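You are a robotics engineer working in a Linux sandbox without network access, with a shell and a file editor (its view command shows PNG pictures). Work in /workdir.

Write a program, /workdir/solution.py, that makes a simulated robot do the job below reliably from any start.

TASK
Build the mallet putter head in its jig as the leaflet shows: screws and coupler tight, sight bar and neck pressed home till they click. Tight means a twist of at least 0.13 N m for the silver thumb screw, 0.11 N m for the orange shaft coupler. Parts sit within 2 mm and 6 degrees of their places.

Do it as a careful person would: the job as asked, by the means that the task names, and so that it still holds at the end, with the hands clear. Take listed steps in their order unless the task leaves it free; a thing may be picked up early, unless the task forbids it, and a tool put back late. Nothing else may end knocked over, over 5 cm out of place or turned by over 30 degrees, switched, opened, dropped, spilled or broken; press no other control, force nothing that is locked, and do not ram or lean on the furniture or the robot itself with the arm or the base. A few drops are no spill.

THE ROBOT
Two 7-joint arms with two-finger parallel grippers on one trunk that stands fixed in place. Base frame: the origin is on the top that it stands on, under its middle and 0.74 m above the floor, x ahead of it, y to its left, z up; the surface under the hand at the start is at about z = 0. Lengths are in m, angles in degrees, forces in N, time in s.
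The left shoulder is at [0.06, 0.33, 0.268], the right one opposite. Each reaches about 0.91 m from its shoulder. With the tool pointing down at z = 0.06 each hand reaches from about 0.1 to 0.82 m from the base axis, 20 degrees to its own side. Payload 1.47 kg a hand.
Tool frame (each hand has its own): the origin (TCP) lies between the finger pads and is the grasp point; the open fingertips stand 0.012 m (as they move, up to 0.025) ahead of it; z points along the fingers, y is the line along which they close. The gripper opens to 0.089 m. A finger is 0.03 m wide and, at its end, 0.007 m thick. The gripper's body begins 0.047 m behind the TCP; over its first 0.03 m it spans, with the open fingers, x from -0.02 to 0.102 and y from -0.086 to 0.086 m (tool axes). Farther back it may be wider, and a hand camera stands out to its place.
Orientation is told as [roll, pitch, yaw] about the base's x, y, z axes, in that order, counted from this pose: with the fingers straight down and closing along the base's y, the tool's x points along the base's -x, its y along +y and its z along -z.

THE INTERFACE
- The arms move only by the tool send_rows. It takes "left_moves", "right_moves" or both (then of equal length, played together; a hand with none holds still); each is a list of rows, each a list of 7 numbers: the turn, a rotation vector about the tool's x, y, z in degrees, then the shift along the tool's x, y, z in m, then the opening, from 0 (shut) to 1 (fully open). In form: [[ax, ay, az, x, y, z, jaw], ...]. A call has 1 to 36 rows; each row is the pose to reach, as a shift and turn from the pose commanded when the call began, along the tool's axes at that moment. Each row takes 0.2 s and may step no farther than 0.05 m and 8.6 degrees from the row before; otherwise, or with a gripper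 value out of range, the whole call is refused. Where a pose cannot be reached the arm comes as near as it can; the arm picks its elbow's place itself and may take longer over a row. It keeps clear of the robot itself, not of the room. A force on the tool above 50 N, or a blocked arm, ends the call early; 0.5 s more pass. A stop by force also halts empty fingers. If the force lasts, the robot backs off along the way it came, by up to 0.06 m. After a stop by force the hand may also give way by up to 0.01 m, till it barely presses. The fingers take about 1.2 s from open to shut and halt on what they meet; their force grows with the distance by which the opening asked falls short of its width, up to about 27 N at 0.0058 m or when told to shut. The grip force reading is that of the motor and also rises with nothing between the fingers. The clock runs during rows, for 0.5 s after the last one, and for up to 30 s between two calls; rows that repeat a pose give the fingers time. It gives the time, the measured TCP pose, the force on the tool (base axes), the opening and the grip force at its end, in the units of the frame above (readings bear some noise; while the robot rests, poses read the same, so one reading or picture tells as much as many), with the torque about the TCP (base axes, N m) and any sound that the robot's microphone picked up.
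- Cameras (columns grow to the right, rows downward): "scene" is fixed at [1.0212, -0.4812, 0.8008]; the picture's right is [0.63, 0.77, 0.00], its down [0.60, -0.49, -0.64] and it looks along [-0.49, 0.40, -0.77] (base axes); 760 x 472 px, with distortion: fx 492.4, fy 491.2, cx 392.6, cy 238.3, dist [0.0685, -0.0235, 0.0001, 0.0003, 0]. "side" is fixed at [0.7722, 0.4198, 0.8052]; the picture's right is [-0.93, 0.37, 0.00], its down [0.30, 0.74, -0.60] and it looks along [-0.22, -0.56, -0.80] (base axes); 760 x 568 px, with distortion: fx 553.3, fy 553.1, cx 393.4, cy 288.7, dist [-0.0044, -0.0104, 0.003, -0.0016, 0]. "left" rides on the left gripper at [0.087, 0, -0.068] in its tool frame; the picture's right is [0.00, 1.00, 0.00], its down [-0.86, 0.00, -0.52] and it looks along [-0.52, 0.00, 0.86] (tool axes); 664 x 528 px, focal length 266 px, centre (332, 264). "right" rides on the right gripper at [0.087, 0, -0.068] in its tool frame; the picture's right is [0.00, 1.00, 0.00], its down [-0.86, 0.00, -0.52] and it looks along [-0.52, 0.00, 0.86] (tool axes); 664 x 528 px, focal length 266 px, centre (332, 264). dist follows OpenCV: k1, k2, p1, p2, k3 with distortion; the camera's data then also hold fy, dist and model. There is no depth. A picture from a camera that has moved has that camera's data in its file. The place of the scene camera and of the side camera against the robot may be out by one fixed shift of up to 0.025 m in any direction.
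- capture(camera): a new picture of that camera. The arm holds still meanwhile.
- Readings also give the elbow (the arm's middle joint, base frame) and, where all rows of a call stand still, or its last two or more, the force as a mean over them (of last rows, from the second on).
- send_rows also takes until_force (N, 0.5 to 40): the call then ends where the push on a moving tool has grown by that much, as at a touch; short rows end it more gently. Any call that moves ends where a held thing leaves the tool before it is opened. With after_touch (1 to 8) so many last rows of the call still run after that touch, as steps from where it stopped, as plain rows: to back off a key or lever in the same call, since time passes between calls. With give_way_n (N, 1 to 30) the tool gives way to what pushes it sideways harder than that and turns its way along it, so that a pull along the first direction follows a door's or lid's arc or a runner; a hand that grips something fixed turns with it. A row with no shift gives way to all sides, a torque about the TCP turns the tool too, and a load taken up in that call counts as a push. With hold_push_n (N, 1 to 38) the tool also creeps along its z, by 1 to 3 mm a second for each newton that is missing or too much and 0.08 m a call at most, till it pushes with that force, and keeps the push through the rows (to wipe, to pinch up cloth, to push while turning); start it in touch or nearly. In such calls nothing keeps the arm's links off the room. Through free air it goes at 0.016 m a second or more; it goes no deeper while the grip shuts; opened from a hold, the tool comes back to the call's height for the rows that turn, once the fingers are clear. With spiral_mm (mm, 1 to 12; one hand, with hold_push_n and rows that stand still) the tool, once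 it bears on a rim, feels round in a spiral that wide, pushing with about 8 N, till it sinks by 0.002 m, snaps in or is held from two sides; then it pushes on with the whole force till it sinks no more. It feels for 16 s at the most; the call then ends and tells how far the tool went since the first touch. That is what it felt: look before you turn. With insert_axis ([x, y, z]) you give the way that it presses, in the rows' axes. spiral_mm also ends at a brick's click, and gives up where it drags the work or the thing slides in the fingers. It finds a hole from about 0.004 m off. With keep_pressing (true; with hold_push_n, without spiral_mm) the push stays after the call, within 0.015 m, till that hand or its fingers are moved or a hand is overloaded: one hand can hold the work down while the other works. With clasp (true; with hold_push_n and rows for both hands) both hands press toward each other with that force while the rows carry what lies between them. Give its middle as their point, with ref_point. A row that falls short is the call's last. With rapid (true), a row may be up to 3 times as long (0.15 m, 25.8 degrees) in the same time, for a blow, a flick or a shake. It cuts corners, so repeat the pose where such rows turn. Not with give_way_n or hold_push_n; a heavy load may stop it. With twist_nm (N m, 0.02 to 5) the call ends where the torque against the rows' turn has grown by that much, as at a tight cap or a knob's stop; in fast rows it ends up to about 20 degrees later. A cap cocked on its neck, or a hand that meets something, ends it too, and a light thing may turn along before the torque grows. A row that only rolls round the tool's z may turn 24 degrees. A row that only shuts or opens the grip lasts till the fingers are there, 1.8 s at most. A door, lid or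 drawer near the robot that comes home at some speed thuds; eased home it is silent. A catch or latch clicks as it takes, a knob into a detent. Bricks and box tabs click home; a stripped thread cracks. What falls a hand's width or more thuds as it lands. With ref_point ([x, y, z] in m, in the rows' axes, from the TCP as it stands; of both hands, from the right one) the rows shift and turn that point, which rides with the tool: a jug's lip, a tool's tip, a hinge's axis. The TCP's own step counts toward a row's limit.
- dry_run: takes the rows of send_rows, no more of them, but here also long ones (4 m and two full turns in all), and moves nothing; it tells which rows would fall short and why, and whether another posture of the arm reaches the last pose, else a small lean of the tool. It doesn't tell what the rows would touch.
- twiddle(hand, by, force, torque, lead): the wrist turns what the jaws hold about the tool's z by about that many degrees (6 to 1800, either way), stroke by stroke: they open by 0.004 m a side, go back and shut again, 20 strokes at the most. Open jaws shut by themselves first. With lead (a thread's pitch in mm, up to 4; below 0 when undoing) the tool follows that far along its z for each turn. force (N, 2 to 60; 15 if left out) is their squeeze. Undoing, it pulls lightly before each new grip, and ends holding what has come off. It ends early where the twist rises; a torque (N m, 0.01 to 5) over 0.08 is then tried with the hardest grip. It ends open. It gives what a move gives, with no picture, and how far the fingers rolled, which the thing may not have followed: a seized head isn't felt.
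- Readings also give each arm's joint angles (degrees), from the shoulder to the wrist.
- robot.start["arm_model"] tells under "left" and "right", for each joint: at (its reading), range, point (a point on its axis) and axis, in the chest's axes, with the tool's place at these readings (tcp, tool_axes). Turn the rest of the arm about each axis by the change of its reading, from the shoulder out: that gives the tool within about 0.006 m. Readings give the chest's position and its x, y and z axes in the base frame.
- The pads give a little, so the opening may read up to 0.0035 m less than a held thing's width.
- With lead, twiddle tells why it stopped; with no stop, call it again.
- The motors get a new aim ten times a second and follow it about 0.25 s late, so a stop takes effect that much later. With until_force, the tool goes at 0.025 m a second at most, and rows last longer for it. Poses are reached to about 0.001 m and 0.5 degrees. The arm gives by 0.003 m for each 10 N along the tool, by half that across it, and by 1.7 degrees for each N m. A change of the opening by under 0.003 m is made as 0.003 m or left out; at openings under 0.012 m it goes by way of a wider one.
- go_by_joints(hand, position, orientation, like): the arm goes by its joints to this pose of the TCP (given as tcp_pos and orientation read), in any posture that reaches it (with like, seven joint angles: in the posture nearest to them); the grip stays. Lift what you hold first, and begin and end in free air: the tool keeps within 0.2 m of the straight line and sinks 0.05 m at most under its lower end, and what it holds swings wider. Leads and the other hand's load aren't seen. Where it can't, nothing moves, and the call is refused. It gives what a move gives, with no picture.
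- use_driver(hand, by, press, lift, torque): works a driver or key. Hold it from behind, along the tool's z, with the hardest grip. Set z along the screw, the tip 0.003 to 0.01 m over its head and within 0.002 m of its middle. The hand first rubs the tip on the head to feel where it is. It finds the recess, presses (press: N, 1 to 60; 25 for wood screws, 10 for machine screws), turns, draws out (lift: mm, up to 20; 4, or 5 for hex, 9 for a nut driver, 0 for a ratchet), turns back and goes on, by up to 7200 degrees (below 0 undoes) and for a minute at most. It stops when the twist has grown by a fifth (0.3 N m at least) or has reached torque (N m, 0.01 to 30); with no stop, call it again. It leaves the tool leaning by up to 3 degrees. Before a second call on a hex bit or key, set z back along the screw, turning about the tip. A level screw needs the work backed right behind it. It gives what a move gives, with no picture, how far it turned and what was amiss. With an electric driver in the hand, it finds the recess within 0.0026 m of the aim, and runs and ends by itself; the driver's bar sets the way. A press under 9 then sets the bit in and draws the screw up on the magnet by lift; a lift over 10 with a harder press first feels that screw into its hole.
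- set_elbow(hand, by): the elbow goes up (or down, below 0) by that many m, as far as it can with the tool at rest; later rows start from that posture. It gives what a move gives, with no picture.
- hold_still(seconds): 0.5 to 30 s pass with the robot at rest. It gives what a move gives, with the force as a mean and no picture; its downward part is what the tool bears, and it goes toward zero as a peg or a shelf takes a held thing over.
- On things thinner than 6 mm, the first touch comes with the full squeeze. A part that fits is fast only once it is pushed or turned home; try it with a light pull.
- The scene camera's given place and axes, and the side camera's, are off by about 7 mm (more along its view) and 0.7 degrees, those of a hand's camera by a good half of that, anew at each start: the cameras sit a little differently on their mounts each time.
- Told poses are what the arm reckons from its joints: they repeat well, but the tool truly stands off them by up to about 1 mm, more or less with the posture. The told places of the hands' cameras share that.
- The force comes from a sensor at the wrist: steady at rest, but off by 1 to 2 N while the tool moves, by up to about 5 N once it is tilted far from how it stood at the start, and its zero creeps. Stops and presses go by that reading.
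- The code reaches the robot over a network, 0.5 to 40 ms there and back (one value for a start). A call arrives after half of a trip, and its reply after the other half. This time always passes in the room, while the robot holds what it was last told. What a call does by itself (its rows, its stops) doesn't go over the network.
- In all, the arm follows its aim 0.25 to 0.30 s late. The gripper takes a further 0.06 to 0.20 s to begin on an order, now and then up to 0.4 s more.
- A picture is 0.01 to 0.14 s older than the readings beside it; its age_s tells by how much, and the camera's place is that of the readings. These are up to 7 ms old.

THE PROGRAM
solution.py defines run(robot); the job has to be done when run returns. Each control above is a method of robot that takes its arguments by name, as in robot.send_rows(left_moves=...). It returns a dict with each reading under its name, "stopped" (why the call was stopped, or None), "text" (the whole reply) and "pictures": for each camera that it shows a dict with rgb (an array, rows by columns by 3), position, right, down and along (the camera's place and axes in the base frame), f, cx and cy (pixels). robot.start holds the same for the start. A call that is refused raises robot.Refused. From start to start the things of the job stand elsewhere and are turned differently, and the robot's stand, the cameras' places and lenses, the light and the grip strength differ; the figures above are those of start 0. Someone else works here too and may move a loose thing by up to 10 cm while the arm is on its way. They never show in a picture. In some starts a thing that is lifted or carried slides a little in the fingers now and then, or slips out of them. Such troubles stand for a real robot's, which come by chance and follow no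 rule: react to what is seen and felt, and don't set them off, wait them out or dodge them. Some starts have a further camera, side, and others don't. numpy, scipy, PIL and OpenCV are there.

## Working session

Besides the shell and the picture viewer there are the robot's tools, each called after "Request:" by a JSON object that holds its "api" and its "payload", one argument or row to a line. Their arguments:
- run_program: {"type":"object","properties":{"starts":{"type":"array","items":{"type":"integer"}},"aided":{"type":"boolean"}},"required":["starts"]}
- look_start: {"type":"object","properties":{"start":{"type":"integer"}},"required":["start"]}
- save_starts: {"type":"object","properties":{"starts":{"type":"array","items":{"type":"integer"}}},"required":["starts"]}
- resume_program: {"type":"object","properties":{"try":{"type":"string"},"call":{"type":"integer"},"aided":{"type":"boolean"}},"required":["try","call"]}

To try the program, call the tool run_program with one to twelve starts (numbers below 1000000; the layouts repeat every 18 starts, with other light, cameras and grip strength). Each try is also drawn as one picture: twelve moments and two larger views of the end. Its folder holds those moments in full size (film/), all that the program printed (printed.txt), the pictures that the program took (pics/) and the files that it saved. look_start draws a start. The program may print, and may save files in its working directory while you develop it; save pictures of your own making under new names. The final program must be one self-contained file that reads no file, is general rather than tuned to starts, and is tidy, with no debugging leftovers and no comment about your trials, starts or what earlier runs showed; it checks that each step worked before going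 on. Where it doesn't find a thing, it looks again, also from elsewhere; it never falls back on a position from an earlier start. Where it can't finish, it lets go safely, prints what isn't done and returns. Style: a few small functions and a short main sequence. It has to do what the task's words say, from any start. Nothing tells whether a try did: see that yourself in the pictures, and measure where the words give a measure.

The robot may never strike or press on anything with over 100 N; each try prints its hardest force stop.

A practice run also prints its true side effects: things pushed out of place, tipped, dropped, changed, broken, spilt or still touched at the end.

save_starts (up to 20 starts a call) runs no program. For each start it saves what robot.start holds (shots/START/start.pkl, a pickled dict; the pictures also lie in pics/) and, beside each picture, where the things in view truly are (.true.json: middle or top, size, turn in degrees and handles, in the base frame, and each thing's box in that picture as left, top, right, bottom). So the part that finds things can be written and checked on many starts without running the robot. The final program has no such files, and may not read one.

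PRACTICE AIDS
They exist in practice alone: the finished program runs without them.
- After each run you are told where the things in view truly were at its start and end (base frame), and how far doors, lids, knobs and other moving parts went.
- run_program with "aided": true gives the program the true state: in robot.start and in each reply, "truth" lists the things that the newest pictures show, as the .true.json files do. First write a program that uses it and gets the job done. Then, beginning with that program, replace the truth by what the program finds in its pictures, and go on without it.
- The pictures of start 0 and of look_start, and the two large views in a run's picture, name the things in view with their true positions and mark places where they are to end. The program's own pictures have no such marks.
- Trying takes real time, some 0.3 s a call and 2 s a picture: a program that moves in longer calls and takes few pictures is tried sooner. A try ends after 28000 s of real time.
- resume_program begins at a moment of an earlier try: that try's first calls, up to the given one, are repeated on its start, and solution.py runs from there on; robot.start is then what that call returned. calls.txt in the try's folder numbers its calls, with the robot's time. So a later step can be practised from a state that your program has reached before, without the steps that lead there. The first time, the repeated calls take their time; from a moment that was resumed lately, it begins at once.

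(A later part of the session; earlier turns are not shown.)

```bash
cd /workdir; cat src/f_*.py src/g_*.py
```

```text
# -------------------------------------------------------------------------------------------------------- finding

def grid(*axes):
    return np.stack(np.meshgrid(*axes, indexing='ij'), -1).reshape(-1, len(axes))


def span(half, step):
    return np.arange(-(half // step), half // step + 1) * step


def nudged(T, centre, x):
    """The pose shifted by x[:3] and turned by x[3:] about a point of its own, along the base's axes."""
    turn = pose(turn=x[3:6]) @ T
    return placed(turn, moved(T, centre) + x[:3] - turn[:3, :3] @ centre)


def refine(shape, T, pictures, others=(), spread=(3, 3, 3, 8, 8, 8), reaches=(6, 4, 3, 2, 1.5)):
    """The pose near T at which the shape fits the pictures best, and how well each of its edge samples is found."""
    views = [(p, inv(p.camera)) for p in pictures]
    x, found = adjust(lambda x: [(p, shape, C @ U, others) for U in [nudged(T, shape.centre, x)] for p, C in views],
                      spread, reaches)
    return nudged(T, shape.centre, x), np.concatenate(found)


def share(found):
    return found.sum() / (len(found) + 10)


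def inside(things, points):
    return np.any([points[..., 2] < -1] + [k.shape.holds(moved(inv(k.T), points)) for k in things], 0)


def guesses(shape, rest, at, offsets, pictures, known):
    """The two best (score, pose) of a shape that rests in this way with its lowest point at an offset from at."""
    rest = placed(rest, -rest[:3, :3] @ shape.centre)
    height = -moved(rest, shape.corners)[:, 2].min()
    rest[2, 3] += height
    poses = np.array([pose(at, (0, 0, yaw)) @ rest for yaw in np.arange(0, 360, max(170 / shape.radius, 2))])
    scores = np.mean([p.match(shape, poses, offsets) for p in pictures], 0)
    scores[:, inside(known, offsets + at + (0, 0, 0.7 * height))] = 0
    best = scores.max(1)
    peaks = np.flatnonzero((best >= np.roll(best, 1)) & (best >= np.roll(best, -1)))
    return [(best[k], pose(offsets[scores[k].argmax()]) @ poses[k]) for k in peaks[np.argsort(-best[peaks])][:2]]


def nearest_views(pictures, at, radius):
    around = np.array([*at[:2], 15.0]) + grid([-1, 1], [-1, 1], [0]) * radius / 2
    pictures = [p for p in pictures if p.covers(around).sum() > 2]
    return sorted(pictures, key=lambda p: norm(p.camera[:3, 3] - around.mean(0)))[:4]


def plausible(thing, T, pictures, known):
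    """About 1 if the thing at this pose has its colour in the pictures and is not sunk into anything, else less."""
    inner = moved(T, thing.shape.skin[::len(thing.shape.skin) // 100 + 1] * 0.7 + thing.shape.centre * 0.3)
    sunk = inside(known, inner).mean() if known else 0
    return 1.2 * np.mean([p.likeness(thing.look, p.colours(inner[None])) for p in pictures]) ** 0.4 * (1 - sunk)


def fit(thing, T, pictures, known, **options):
    """Refines a thing's pose T. Returns (score, pose); a score of 1 counts as a find."""
    T, found = refine(thing.shape, T, pictures, [(k.shape, k.T) for k in known], **options)
    edges = found.sum() / (0.7 * len(found) + 0.1 * len(pictures) * (~thing.shape.smooth).sum())
    return edges * plausible(thing, T, pictures, known) / thing.look.enough, T


def locate(thing, places, pictures, known, tries):
    """The best (score, pose) of a thing that lies near one of the places, on the table or on the known things."""
    shape, starts = thing.shape, []
    ground, reach = np.vstack([np.zeros(3)] + [k.skin for k in known]), 8 if shape.radius < 20 else 12
    for at in places:
        views = nearest_views(pictures, at, shape.radius)
        top = ground[norm(ground[:, :2] - at[:2], axis=1) < 15, 2].max(initial=0) if thing.holds else 0
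        offsets = grid(span(reach, 2), span(reach, 2), np.arange(0, min(top, 36) + 3, 4.5))
        for rest in thing.rests if len(views) > 1 else ():
            starts += [(score * plausible(thing, T, views, known), T, views)
                       for score, T in guesses(shape, rest, (*at[:2], 0), offsets, views, known)]
    return max((fit(thing, T, views, known, reaches=(6, 6, 4, 4, 3, 2, 1.5))
                for _, T, views in sorted(starts, key=first, reverse=True)[:tries]), key=first, default=(0, None))


def spots(thing, pictures, known):
    """The likeliest places of a thing: with its colour and unexplained edges in all pictures, and not far off."""
    votes = views = 0
    for p in pictures:
        vote = p.likeness(thing.look, p.rgb)
        if norm(thing.look.colour[:2]) < 0.2:
            vote *= cv2.GaussianBlur(cv2.subtract(p.edge_maps.max(0), 20), (0, 0), 1.5) / 100
        pixels, seen = p.table
        votes, views = votes + seen * np.log(sample(cv2.GaussianBlur(vote, (0, 0), 3), pixels) + 0.05), views + seen
    votes = np.exp((votes - 3) / (views + 1)).reshape(TABLE.shape[:3]) - 0.05
    votes[inside(known, TABLE)] = 0
    votes = cv2.GaussianBlur(votes.max(2), (0, 0), thing.shape.radius / 14, borderType=cv2.BORDER_CONSTANT)
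    places = TABLE[:, :, 0]
    if thing.near is not None:
        votes /= 1 + (np.maximum(norm(places[..., :2] - thing.near[:2], axis=2) - 120, 0) / 70) ** 3
    while votes.max() > 0.003:
        at = places.reshape(-1, 3)[votes.argmax(), :2]
        votes[norm(places[..., :2] - at, axis=2) < 18] = 0
        yield at


def find(thing, pictures, known):
    """The best (score, pose) of a thing anywhere in the pictures."""
    places, best = spots(thing, pictures, known), (0, None)
    for count in (3, 5, 8, 12, 12):
        if best[0] < 1.15:
            best = max(best, locate(thing, itertools.islice(places, count), pictures, known, 6), key=first)
    if best[0]:
        best = max(best, locate(thing, [moved(best[1], thing.shape.centre)], pictures, known, 12), key=first)
    return best


def cut_corners(T, picture):
    """How much is missing from the two corners at the lower edge of a strip that lies flat with the pose T."""
    insets = (-1.5, -1.5), (2.5, 2.5), (0.45, 2.5), (2.5, 0.45), (0.45, 0.45)
    corners = moved(T, np.array([[(2.5 * np.sign(T[2, 0]), end * (29 - y), z) for y, z in insets] for end in (-1, 1)]))
    for points in corners:
        if picture.covers(points).all():
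            outside, within, *edge = picture.colours(points[None])[0]
            a, b, corner = np.clip((edge - outside) @ (within - outside) / (norm(within - outside) ** 2 + 100), 0, 1)
            yield a * b - corner


def seam_depth(T, picture):
    """How dark the groove is that runs along the underside of the insert, if that has the pose T."""
    points = grid(2.5 + span(1.7, 0.2), span(20, 2), [0]).reshape(-1, 21, 3)
    shade = np.log(picture.colours(moved(T, points)).mean((1, 2)) + 1)
    return (np.minimum(np.maximum.accumulate(shade), np.maximum.accumulate(shade[::-1])[::-1]) - shade).max()


def right_way_up(shape, T, pictures):
    """Of the two poses that fit a strip's outline, the one with its lower edge where the bevel is."""
    upper, lower = sorted((T, T @ pose((0, 0, 16), (180, 0, 0))), key=lambda U: -U[2, 2])
    if upper[2, 2] < 0.7:
        return max(upper, lower, key=lambda U: np.mean([0, *(c for p in pictures for c in cut_corners(U, p))]))
    return lower if shape is INSERT and np.median([seam_depth(lower, p) for p in pictures]) > 0.033 else upper


def in_fingers(part, T, views):
    """The best (score, pose) of a held part that may have slid from the pose T, all in the tool's frame."""
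    fits = []
    for x, z, tilt in grid((0, 3, -3), (0, 3, 6), (0, 15, -15)):
        start = nudged(T, part.shape.centre, np.array([x, 0, z, 0, tilt, 0]))
        score, U = fit(part, start, views, [], spread=(1.5, 1, 2, 1.5, 4, 1.5))
        fits.append((score * (0.9 if x or z or tilt else 1), U))
    return max(fits, key=first)


def calibrate_by_fingers(picture):
    """The camera's true place on its hand, from the open fingers in one of its pictures."""
    picture.grippers, grippers = (), picture.grippers
    best = []
    for depth in span(16, 4):
        T = picture.tool @ pose(depth * MOUNT[:3, 2]) @ spin(x=90)
        offsets = grid(span(14, 1), span(14, 1), [0]) @ picture.camera[:3, :3].T
        scores = picture.match(FINGERS, T[None], offsets)[0]
        best.append((scores.max(), pose(offsets[scores.argmax()]) @ T))
    fits = [refine(FINGERS, T, [picture], spread=(3, 3, 3, 0.3, 0.3, 0.3))
            for _, T in sorted(best, key=lambda b: -b[0])[:3]]
    T, found = max(fits, key=lambda fit: share(fit[1]))
    picture.grippers = grippers
    return share(found), spin(x=90) @ inv(T) @ picture.camera


def calibrate_by_jig(mount, T, pictures):
    """Improves the camera's place on its hand, and the jig's pose T, with pictures from several places."""
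    bare = [copy.copy(p) for p in pictures[::3]]
    for picture in bare:
        picture.grippers = ()

    def sights(x):
        in_camera, jig = inv(mount @ pose(x[:3], x[3:6])), T @ pose(x[6:9], x[9:])
        return ([(p, JIG, in_camera @ inv(p.tool) @ jig, ()) for p in pictures]
                + [(p, FINGERS, in_camera @ spin(x=90), ()) for p in bare])

    x, _ = adjust(sights, (1, 1, 1, 0.3, 0.3, 0.3, 3, 3, 2, 0.05, 0.05, 1))
    return mount @ pose(x[:3], x[3:6]), T @ pose(x[6:9], x[9:])


# ------------------------------------------------------------------------------------------------ choosing a grip

# A grip's tool is the tool's pose in the part's frame; with a final grip the part can be put into its place.
Grip = collections.namedtuple('Grip', 'cost tool width opening final')
CORNERS = grid([0, 1], [0, 1], [0, 1])
BOX_EDGES = np.array([p for p in grid(*[np.linspace(0, 1, 9)] * 3) if (p % 1 == 0).sum() > 1])


def gap(boxes, tool, points):
    """How near the points come to the boxes of a gripper, up to 4 mm."""
    local = moved(inv(tool), points)
    local = local[(local[:, 2] < -42) | ((abs(local[:, 0]) < 21) & (local[:, 2] < 29))][:, None]
    off = np.maximum(np.maximum(boxes[:, 0] - local, local - boxes[:, 1]), 0)
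    return np.sqrt(np.einsum('ijk,ijk->ij', off, off).min(initial=16))


def edge_points(boxes):
    return (boxes[:, :1] + BOX_EDGES * (boxes[:, 1:] - boxes[:, :1])).reshape(-1, 3)


def lowest(boxes, tool):
    return moved(tool, boxes[:, CORNERS, [0, 1, 2]])[..., 2].min()


def room(boxes, tool, points, floor=0.0):
    """How near a gripper comes to the points and to the table."""
    low = lowest(boxes, tool)
    return min(low - floor + 0.5, gap(boxes, tool, points[points[:, 2] > low - 4])) if low > floor else 0


def surroundings(things, at):
    """The points of the things that a gripper at this place might touch."""
    points = np.vstack([np.zeros((0, 3))] + [thing.skin for thing in things])
    return points[(points[:, 2] > 1) & (norm(points[:, :2] - at[:2], axis=1) < 40 + 2 * points[:, 2])]


def awkward(hand, tool):
    """A cost for an arm's pose; the camera is to keep away from the leaflet behind the work."""
    return (abs(wrap(lean_and_yaw(tool)[1] - 180)) / 110) ** 4 if hand.can_reach(tool) else np.inf


def down_of(axis):
    """The direction in a part's frame from which the tilt of fingers that close along this axis is counted."""
    return -X if axis[2] else -Z


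@functools.cache
def grips(part, hold, tilt):
    """The grips on one of a part's holds with the fingers tilted by so much from the part's own 'down'."""
    axis, width, point = part.holds[hold]
    z, found = pose(turn=axis * tilt)[:3, :3] @ down_of(axis), []
    for flip, aside, depth in grid((1, -1), (0, 5, -5, 9, -9, 11, -11, 12.5, -12.5, 14, -14), (4.5, 3, 1.5, 0, -1.5)):
        tool = np.eye(4)
        tool[:3, :3] = np.c_[np.cross(axis * flip, z), axis * flip, z]
        tool[:3, 3] = point + tool[:3, :3] @ (aside, 0, depth - fingertip(width))
        skin = moved(inv(tool), part.shape.skin)
        if gap(gripper_boxes(width), AS_IS, skin[abs(skin[:, 1]) > width / 2 + 0.3]) > 0.8:
            final = hold == 0 and depth > 0 and (tilt == aside == 0 if part.torque else abs(tilt) < 30)
            slant = (tilt / 8) ** 2 if final else 3 + (((tilt + 45) % 90 - 45) / 18) ** 2
            cost = (aside / 7) ** 2 + (4.5 - depth) ** 2 / 2 + slant
            found += [Grip(cost + (8 - play) / 3, tool, width, max(width + play, 12.5), final) for play in (8, 5)]
    return sorted(found, key=first)


def options(part):
    """(cost, the part's pose up to its symmetry, grip) for all grips from about above, the best first."""
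    found = []
    for symmetry, (hold, (axis, _, _)) in itertools.product(part.symmetries, enumerate(part.holds)):
        T = part.T @ symmetry
        steepest = np.degrees(np.arctan2(-T[2, :3] @ np.cross(axis, down_of(axis)), -T[2, :3] @ down_of(axis)))
        for tilt in range(-174, 181, 6):
            lean = np.degrees(np.arccos(np.cos(np.radians(tilt - steepest)) * norm(np.cross(T[2, :3], axis)) * 0.9999))
            if lean < 32 and (tilt == 0 if axis[2] else tilt % 12 == 0 or (tilt + 6) % 90 < 13):
                found += [(grip.cost + (lean / 15) ** 2, T, grip) for grip in grips(part, hold, tilt)]
    return sorted(found, key=first)


@functools.cache
def second_grip(part, tool, width):
    """The cost of passing a part on, and the other hand's (symmetry, final grip), if there is one."""
    best, tool, giver = (np.inf, None), np.reshape(tool, (4, 4)), gripper_boxes(width + 8, width)
    takers = [grip for grip in grips(part, 0, 0) if grip.final and grip.cost < 3.1 and grip.opening > grip.width + 7]
    taker = gripper_boxes(takers[0].opening, takers[0].width)
    giver_edges, taker_edges = edge_points(giver), edge_points(taker)
    for grip, symmetry in itertools.product(takers, [s for s in part.symmetries if abs(s[0, 0]) > 0.99]):
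        between = inv(tool) @ symmetry @ grip.tool
        cost = grip.cost + 1 + between[2, 0] + 30 * max(between[2, 2], 0)
        if cost < best[0] and gap(giver, inv(between), taker_edges[:len(BOX_EDGES)]) > 0.9:
            space = min(gap(giver, inv(between), taker_edges), gap(taker, between, giver_edges))
            if space > 0.9:
                best = min(best, (cost + 2 * max(2 - space, 0), (symmetry, grip)), key=first)
    return best


def choose_grip(hand, part, things):
    """The best (cost, part's pose, grip, other hand's grip if it has to be turned over) for a part where it lies."""
    points, floor = surroundings(things, part.centre), min(part.skin[:, 2].min() - 0.25, 0)
    beside = points[points[:, 2] > part.skin[:, 2].min() + 3] - part.centre
    best, aside = (np.inf, None, None, None), 7 if norm(beside[:, :2], axis=1).min(initial=99) < 45 else 25
    for cost, T, grip in options(part):
        if cost > best[0]:
            break
        space = room(gripper_boxes(grip.opening, grip.width), T @ grip.tool, points, floor)
        cost += 2 * max(3 - space, 0) ** 2 + awkward(hand, T @ grip.tool) if space > 0.9 else np.inf
        if cost < best[0]:
            passing, second = (0, None) if grip.final else second_grip(part, tuple(grip.tool.flat), grip.width)
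            best = min(best, (cost + passing, T, grip, second), (cost + aside, T, grip, None), key=first)
    return best
```

```bash
cd /workdir; cat src/h_*.py src/z_*.py
```

```text
# -------------------------------------------------------------------------------------------------------- the job

class Job:
    """The two hands and what they know of the table."""

    def __init__(self, robot):
        self.left, self.right = self.hands = Hand(robot, 'left'), Hand(robot, 'right')
        self.left.other, self.right.other = self.right, self.left
        self.things = make_things()
        self.jig, self.weight_board, self.neck_board, *self.parts = self.things
        self.troubles = Failed, robot.Refused

    def known(self, but=None):
        return [thing for thing in self.things if thing.T is not None and thing is not but]

    def hand_for(self, *places):
        """The hand that has to stretch least for these places."""
        return min(self.hands, key=lambda hand: max(norm(hand.arm(upright(at, 0))) for at in places))

    def holder(self):
        return next((hand for hand in self.hands if hand.part), None)

    # Getting about

    def clear_height(self, hand, start, goal):
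        """How high the TCP has to stay between two poses for the gripper and its load to pass over everything."""
        points = np.vstack([np.zeros((1, 3))] + [thing.skin[::17] for thing in self.known()])
        line = np.linspace(start[:2, 3], goal[:2, 3], 12)
        away = norm(points[:, None, :2] - line, axis=2).min(1)
        top = (points[:, 2] - np.interp(away, (65, 80, 130, 150), (0, 30, 30, 200))).max(initial=0)
        load = moved(inv(hand.grip.tool), hand.part.shape.corners) if hand.part else np.zeros((1, 3))
        body = np.vstack([edge_points(gripper_boxes(16)), load])
        return top + 12 - min((body @ T[2, :3]).min() for T in (start, goal))

    def way(self, hand, goal):
        """The poses that take a hand up, over and down to a goal."""
        z = self.clear_height(hand, hand.aim, goal)
        return [placed(T, (*T[:2, 3], z)) for T in (hand.aim, goal) if T[2, 3] < z - 1] + [goal]

    def travel(self, hand, goal, **options):
        if hand.move(*self.way(hand, goal), **options) or not hand.is_at(goal):
            raise Failed(f'the {hand.name} hand did not get where it was to go')

    def park(self, hand):
        """Takes a hand out of the other one's way, with the arm in its natural posture."""
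        goal = upright((500, self.jig.centre[1] + hand.side * 370, 300), hand.yaw)
        if not hand.is_at(goal):
            hand.move(*self.way(hand, goal))
            if hand.is_twisted() or not hand.is_at(goal):
                hand.swing(goal)

    # Looking

    def view(self, hand, T):
        self.travel(hand, hand.within_reach(placed(T, (*T[:2, 3], max(T[2, 3], self.clear_height(hand, T, T))))))
        return hand.look()

    def set_up(self):
        """Finds the jig with each hand, and on each side a board with its parts."""
        for hand in self.hands:
            hand.move(placed(hand.T, np.maximum(hand.T[:3, 3], (450, -np.inf, 330))), opening=OPEN)
            hand.swing(upright((500, hand.side * 400, 300), hand.yaw))
        sides = (self.right, self.weight_board, self.parts[:7]), (self.left, self.neck_board, self.parts[7:])
        for hand, board, parts in sides:
            self.calibrate(hand)
            pictures = self.sweep(hand, self.jig.centre[1] + hand.side * 230, hand.yaw)
            self.identify(board, pictures)
            for part in sorted(parts, key=lambda part: (part.shape.radius < 35, -norm(part.look.colour))):
                part.near = None if board.T is None else board.centre
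                self.identify(part, pictures)
            self.park(hand)
        for thing in self.things:
            if thing.T is None:
                self.search(thing)

    def calibrate(self, hand):
        """Finds the jig, and where exactly the camera sits on its hand."""
        for middle in 40, 190, -110:
            pictures = [self.view(hand, upright((x, middle + hand.side * y, 250), hand.yaw))
                        for x, y in ((470, 110), (580, 0))]
            hand.white = pictures[0].table_colour()
            hand.mount = max((calibrate_by_fingers(p) for p in pictures), key=first)[1]
            for picture in pictures:
                picture.mount, picture.white = hand.mount, hand.white
            score, T = find(self.jig, pictures, [])
            if score > 1:
                pictures += [self.view(hand, upright((T[0, 3] + x, T[1, 3] + hand.side * y, 130), hand.yaw))
                             for x, y in ((60, -70), (-50, -70), (-50, 30), (60, 30))]
                hand.mount, self.jig.T = calibrate_by_jig(hand.mount, T, pictures)
                return
        raise Failed('the jig is not in sight')

    def sweep(self, hand, y, yaw):
        """Pictures from a zigzag over a stretch of the table, with the known things taken out of the search."""
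        pictures = [self.view(hand, upright((620 - 150 * (k % 2), y + hand.side * 60 * (k - 3), 130), yaw))
                    for k in range(7)]
        for picture, thing in itertools.product(pictures, self.known()):
            picture.explain(thing)
        return pictures

    def identify(self, thing, pictures):
        score, T = find(thing, pictures, self.known())
        if score > 0.95:
            thing.T = T
            for picture in pictures:
                picture.explain(thing)

    def search(self, thing):
        """Looks for a thing where it was last, then on both sides of the jig, then all again from another side."""
        middle = self.jig.centre
        last = middle if thing.near is None else thing.near
        nearest = self.hand_for((*last[:2], 0))
        stretches = [(nearest, np.clip(last[1], -450, 450))]
        stretches += [(hand, middle[1] + hand.side * 230) for hand in (nearest, nearest.other)]
        for turn, (hand, y) in itertools.product((0, 90), stretches):
            self.park(hand.other)
            self.identify(thing, self.sweep(hand, y, hand.yaw - hand.side * turn))
            if thing.T is not None:
                return

    def look_closely(self, hand, part, yaw):
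        """Measures a part from three sides."""
        around = upright(part.centre + (0, 0, 55), yaw)
        pictures = [self.view(hand, around @ shift(x, y)) for x, y in ((-70, 45), (-70, -45), (0, 0))]
        score, T = locate(part, [part.centre], pictures, self.known(part), 10)
        if score < 0.8:
            part.lose(part.centre)
            raise Failed(f'the {part.name} is no longer where it was')
        part.T = right_way_up(part.shape, T, pictures) if part.shape in (INSERT, DAMPER) else T

    def look_at_load(self, hand, views):
        """The pose of a hand's part in its tool's frame, from pictures relative to that tool."""
        score, T = in_fingers(hand.part, inv(hand.grip.tool), views)
        if score < 0.5 or abs(hand.width - hand.grip.width) > 4:
            hand.grip = hand.grip._replace(final=False)
            raise Failed(f'the {hand.part.name} has shifted in the fingers')
        return T

    # Taking

    def close_on(self, hand, part, T, grip):
        """Brings the open fingers round a part with the pose T and shuts them."""
        tool = T @ grip.tool
        hand.move(tool, until_force=5)
        part.lose(tool[:3, 3])
        if norm(hand.T[:3, 3] - tool[:3, 3]) < 2.5:
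            hand.move(opening=0)
            if -4 < hand.width - grip.width < 1.5:
                miss = inv(tool) @ hand.T
                hand.part, hand.grip = part, grip._replace(tool=grip.tool @ shift(miss[0, 3], 0, miss[2, 3]))
                return
        hand.move(opening=grip.opening)
        raise Failed(f'the fingers missed the {part.name}')

    def pick_up(self, part):
        """Picks a part up where it lies. Returns the hand, and the other hand's grip if it has to be turned."""
        hand = self.hand_for(part.centre, part.seat[:3, 3])
        if not hand.can_reach(upright(part.centre, 180)):
            hand = hand.other
        self.park(hand.other)
        _, T, grip, _ = choose_grip(hand, part, self.known(part))
        self.look_closely(hand, part, lean_and_yaw(T @ grip.tool)[1] if grip else hand.yaw)
        _, T, grip, second = choose_grip(hand, part, self.known(part))
        if not grip:
            raise Failed(f'there is no room to take hold of the {part.name}')
        self.travel(hand, T @ grip.tool @ shift(z=-25), opening=grip.opening)
        self.close_on(hand, part, T, grip)
        part.home = part.jammed = False
        hand.move(shift(z=20) @ hand.aim, step=10)
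        return hand, second

    def let_go(self, hand):
        """Opens the fingers and draws them back; the part stays where it is."""
        hand.part.T, hand.part = hand.T @ inv(hand.grip.tool), None
        hand.move(opening=hand.grip.opening)
        hand.move(hand.aim @ shift(z=-40), step=15)

    def put_aside(self, hand):
        """Puts the part in a hand down where there is room all round it."""
        self.park(hand.other)
        hands = self.hands if hand.grip.final else [hand]
        places = np.array([at for at in grid(np.arange(460, 661, 15), span(600, 15), [90])
                           if all(norm(h.arm(upright(at, 0))) < REACH - 25 for h in hands)])[:, :2]
        taken = np.vstack([thing.skin[::17, :2] for thing in self.known()])
        free = np.array([norm(taken - at, axis=1).min() for at in places])
        room_needed = hand.part.shape.radius + 45
        at = places[np.argmax(np.minimum(free, room_needed) - norm(places - hand.T[:2, 3], axis=1) / 30)]
        load = moved(hand.aim @ inv(hand.grip.tool), hand.part.shape.corners)
        tool = shift(*at - load[:, :2].mean(0), -load[:, 2].min()) @ hand.aim
        self.travel(hand, shift(z=12) @ tool)
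        hand.move(shift(z=-3) @ tool, until_force=2.5)
        self.let_go(hand)

    def meeting(self, giver, between):
        """The giver's pose over the jig for passing a part to a hand that has this pose in the giver's frame."""
        across, choices = unit(between[:3, 2] - Z) * giver.side, []
        for roll in range(0, 360, 30):
            T = spin(y=roll) @ pose(turn=unit(np.cross(across, Y) + (1e-6, 0, 0)) * angle(across, Y))
            tools = (giver, T), (giver.other, T @ between)
            over = shift(*self.jig.centre)
            height = max(self.clear_height(hand, over @ tool, over @ tool) - tool[2, 3] for hand, tool in tools)
            at = shift(max(self.jig.centre[0], 500), self.jig.centre[1], max(height + 30, 150))
            cost = sum(awkward(hand, at @ tool) + 10 * (1 + tool[2, 2]) ** 2 for hand, tool in tools) + height / 50
            choices.append((cost, at @ T))
        return min(choices, key=first)[1]

    def hand_over(self, giver, symmetry, grip):
        """Passes the part to the other hand, which takes it by its top."""
        taker, part, views = giver.other, giver.part, []
        self.travel(giver, self.meeting(giver, inv(giver.grip.tool) @ symmetry @ grip.tool))
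        tool = giver.T @ inv(giver.grip.tool) @ symmetry @ grip.tool
        self.travel(taker, tool @ shift(z=-90), opening=OPEN)
        for x, y, z in (20, 40, -55), (20, -40, -55), (0, 0, -30):
            taker.move(tool @ shift(x, y, z))
            views.append(taker.look().relative_to(giver.T))
        giver.move()
        T = giver.T @ self.look_at_load(giver, views) @ symmetry
        taker.move(T @ grip.tool @ shift(z=-20), opening=grip.opening)
        self.close_on(taker, part, T, grip)
        self.let_go(giver)
        part.T = None
        giver.move(giver.aim @ shift(z=-50))
        self.park(giver)
        return taker

    def fetch(self, part):
        """Returns the hand that holds the part ready to go in."""
        for _ in range(4):
            hand, second = (self.holder(), None) if self.holder() else self.pick_up(part)
            if second:
                hand = self.hand_over(hand, *second)
            if hand.grip.final and self.place_for(hand, part, hand.grip)[0] is not None:
                return hand
            self.put_aside(hand)
        raise Failed(f'the {part.name} cannot be turned upright')

    # Putting in

    def place_for(self, hand, part, grip):
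        """Which of its like poses a part held by this grip is to have, and how far the fingers have to stop short."""
        points, boxes = surroundings(self.known(part), part.seat[:3, 3]), gripper_boxes(grip.opening, grip.width)
        best = np.inf, None, None
        for symmetry in [s for s in part.symmetries if s[2, 2] > 0]:
            tool = part.seat @ symmetry @ grip.tool
            cost = sum(awkward(hand, shift(z=part.rim + 8) @ tool @ spin(z=z)) for z in (0, 60 * bool(part.torque)))
            for short in range(int(part.rim)) if cost < best[0] else ():
                if room(boxes, shift(z=short) @ tool, points) > 0.9:
                    best = min(best, (cost + short, symmetry, short), key=first)
                    break
        return best[1:]

    def line_up(self, hand):
        """Holds the part just over its seat. Returns the tool's pose with the part home, and the height to let go."""
        part, base = hand.part, hand.part.base
        over = shift(z=part.rim + 10) @ part.seat @ self.place_for(hand, part, hand.grip)[0] @ hand.grip.tool
        pictures = [self.view(hand, over @ shift(x, y)) for x, y in ((-60, 40), (-60, -40), (0, 0))]
        others = [(thing.shape, thing.T) for thing in self.known(base)]
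        base.T, _ = refine(base.shape, base.T, pictures, others, (2, 2, 2, 0.1, 0.1, 2))
        T = self.look_at_load(hand, [picture.relative_to(picture.tool) for picture in pictures[-1:]])
        slid = moved(T @ hand.grip.tool, moved(inv(hand.grip.tool), part.shape.centre))
        slid -= moved(inv(hand.grip.tool), part.shape.centre)
        if norm(slid) > 2.2 or norm(turn_of(T @ hand.grip.tool)) > 8:
            hand.grip = hand.grip._replace(tool=inv(T))
        symmetry, short = self.place_for(hand, part, hand.grip)
        if symmetry is None:
            raise Failed(f'there is no room to put the {part.name} in')
        tool = part.seat @ symmetry @ hand.grip.tool
        self.travel(hand, shift(z=part.rim + 4) @ tool)
        return tool, short

    def put_in(self, hand):
        """Lowers the part into its seat, feeling for the opening if it meets the rim, and fastens it."""
        part = hand.part
        tool, short = self.line_up(hand)
        limit, hand.clicked = tool[2, 3] + max(short, part.catch) + 1.8, False
        hand.move(shift(z=short) @ tool, until_force=4)
        if hand.T[2, 3] > limit:
            hand.push(8, spiral_mm=4)
        if hand.T[2, 3] > limit:
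            raise Failed(f'the {part.name} did not go in')
        if part.torque:
            hand.push(3)
            part.T, hand.part = part.seat, None
            self.tighten(hand, part, tool, hand.grip.opening)
        else:
            for force in (22, 30, 38) if part.catch else ():
                if not hand.clicked:
                    hand.push(force)
            part.home = hand.clicked if part.catch else not short
            self.let_go(hand)

    def tighten(self, hand, part, tool, opening):
        """Runs a thread down and gives it its last turn, with the fingers a little deeper than at the tool's pose."""
        tool = tool @ shift(z=2.5)
        for by in 360, *[720] * 9:
            stopped = hand.twiddle(by)
            hand.move(tool, opening=opening + 2)
            for _ in range(3 if stopped else 0):
                part.home = hand.wrench(1.6 * part.torque) > 1.15 * part.torque
                hand.move(opening=opening + 2)
                if part.home:
                    return hand.move(hand.aim @ shift(z=-40), step=15)
                hand.move(tool)
        part.jammed = not stopped
        raise Failed(f'the {part.name} did not get tight')

    def tighten_again(self, hand, part):
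        grip = grips(part, 0, 0)[0]
        symmetry, _ = self.place_for(hand, part, grip)
        if symmetry is None:
            raise Failed(f'the {part.name} is out of reach')
        tool = part.seat @ symmetry @ grip.tool
        self.travel(hand, shift(z=35) @ tool, opening=grip.opening)
        hand.move(shift(z=max(part.height - 2, 0)) @ tool, until_force=5)
        self.tighten(hand, part, tool, grip.opening)

    def press_down(self, hand, part):
        """Presses on a part with the shut fingers, and feels whether it is down."""
        corners = part.shape.corners
        at = moved(part.seat, corners[corners[:, 2] == part.shape.high[2]].mean(0)) + fingertip(0) * Z
        points = surroundings(self.known(part), at)
        tool = min((upright(at, yaw) for yaw in range(0, 360, 15)),
                   key=lambda T: awkward(hand, T) - 10 * room(gripper_boxes(0), shift(z=1.5) @ T, points))
        self.travel(hand, shift(z=part.height + 8) @ tool, opening=0)
        hand.clicked = False
        hand.move(shift(z=-2) @ tool, until_force=4)
        for force in 10, 22, 30, 38:
            if not hand.clicked and (part.catch or hand.T[2, 3] > at[2] + 1.3):
                hand.push(force)
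        part.home = hand.clicked or hand.T[2, 3] < at[2] + 1.3
        hand.move(shift(z=40) @ hand.aim, step=15)
        part.jammed = not part.home
        if part.jammed:
            raise Failed(f'the {part.name} does not go down')

    def check(self, hand, part):
        """Looks whether a part is in its seat, and how high."""
        over = upright(part.seat[:3, 3] + (part.shape.high[2] + 45) * Z, wrap(lean_and_yaw(hand.aim)[1], 180))
        if not hand.can_reach(over):
            over = upright(over[:3, 3], hand.yaw)
        pictures = [self.view(hand, over @ shift(x, y)) for x, y in ((-30, 45), (-30, -45), (10, 0))]
        score, part.T = max((fit(part, shift(z=z) @ part.seat, pictures, self.known(part), spread=(1, 1, 3, 2, 2, 2))
                             for z in range(0, int(part.rim) + 1, 3)), key=first)
        part.home &= part.height < 4
        if score < 0.55 or part.height == np.inf:
            part.home = False
            part.lose(part.centre)
            raise Failed(f'the {part.name} is not in its seat')

    # The steps

    def recover(self, part, regrip):
        """Takes both hands away after a failure, and finds the part again if it is lost."""
        for hand in self.hands:
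            if hand.T[2, 3] < 280:
                hand.move(hand.T @ shift(z=-45), step=15)
        for hand in self.hands:
            self.park(hand)
            if hand.part and regrip:
                hand.grip = hand.grip._replace(final=False)

    def step(self, part):
        """Brings a part home from wherever it is."""
        if part.T is None and not self.holder():
            self.search(part)
            if part.T is None:
                raise Lost(f'the {part.name} cannot be found')
        if part.height == np.inf or part.jammed:
            hand = self.fetch(part)
            self.put_in(hand)
        else:
            hand = self.hand_for(part.seat[:3, 3])
            self.park(hand.other)
        self.check(hand, part)
        if not part.home:
            (self.tighten_again if part.torque else self.press_down)(hand, part)
        part.T = part.seat

    def assemble(self, part):
        for attempt in range(12):
            try:
                if attempt:
                    self.recover(part, regrip=attempt % 3 == 0)
                return self.step(part)
            except self.troubles as trouble:
                if attempt == 11 or isinstance(trouble, Lost):
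                    raise

    def leave(self):
        """Puts down what is still held and takes both hands clear."""
        with contextlib.suppress(*self.troubles):
            if self.holder():
                self.put_aside(self.holder())
        for hand in self.hands if self.jig.T is not None else ():
            with contextlib.suppress(*self.troubles):
                self.park(hand)


def run(robot):
    job = Job(robot)
    try:
        job.set_up()
        for part in job.parts:
            job.assemble(part)
    except job.troubles as trouble:
        print(f'Stopped, as {trouble}. Not done:', ', '.join(part.name for part in job.parts if not part.home))
    job.leave()
```

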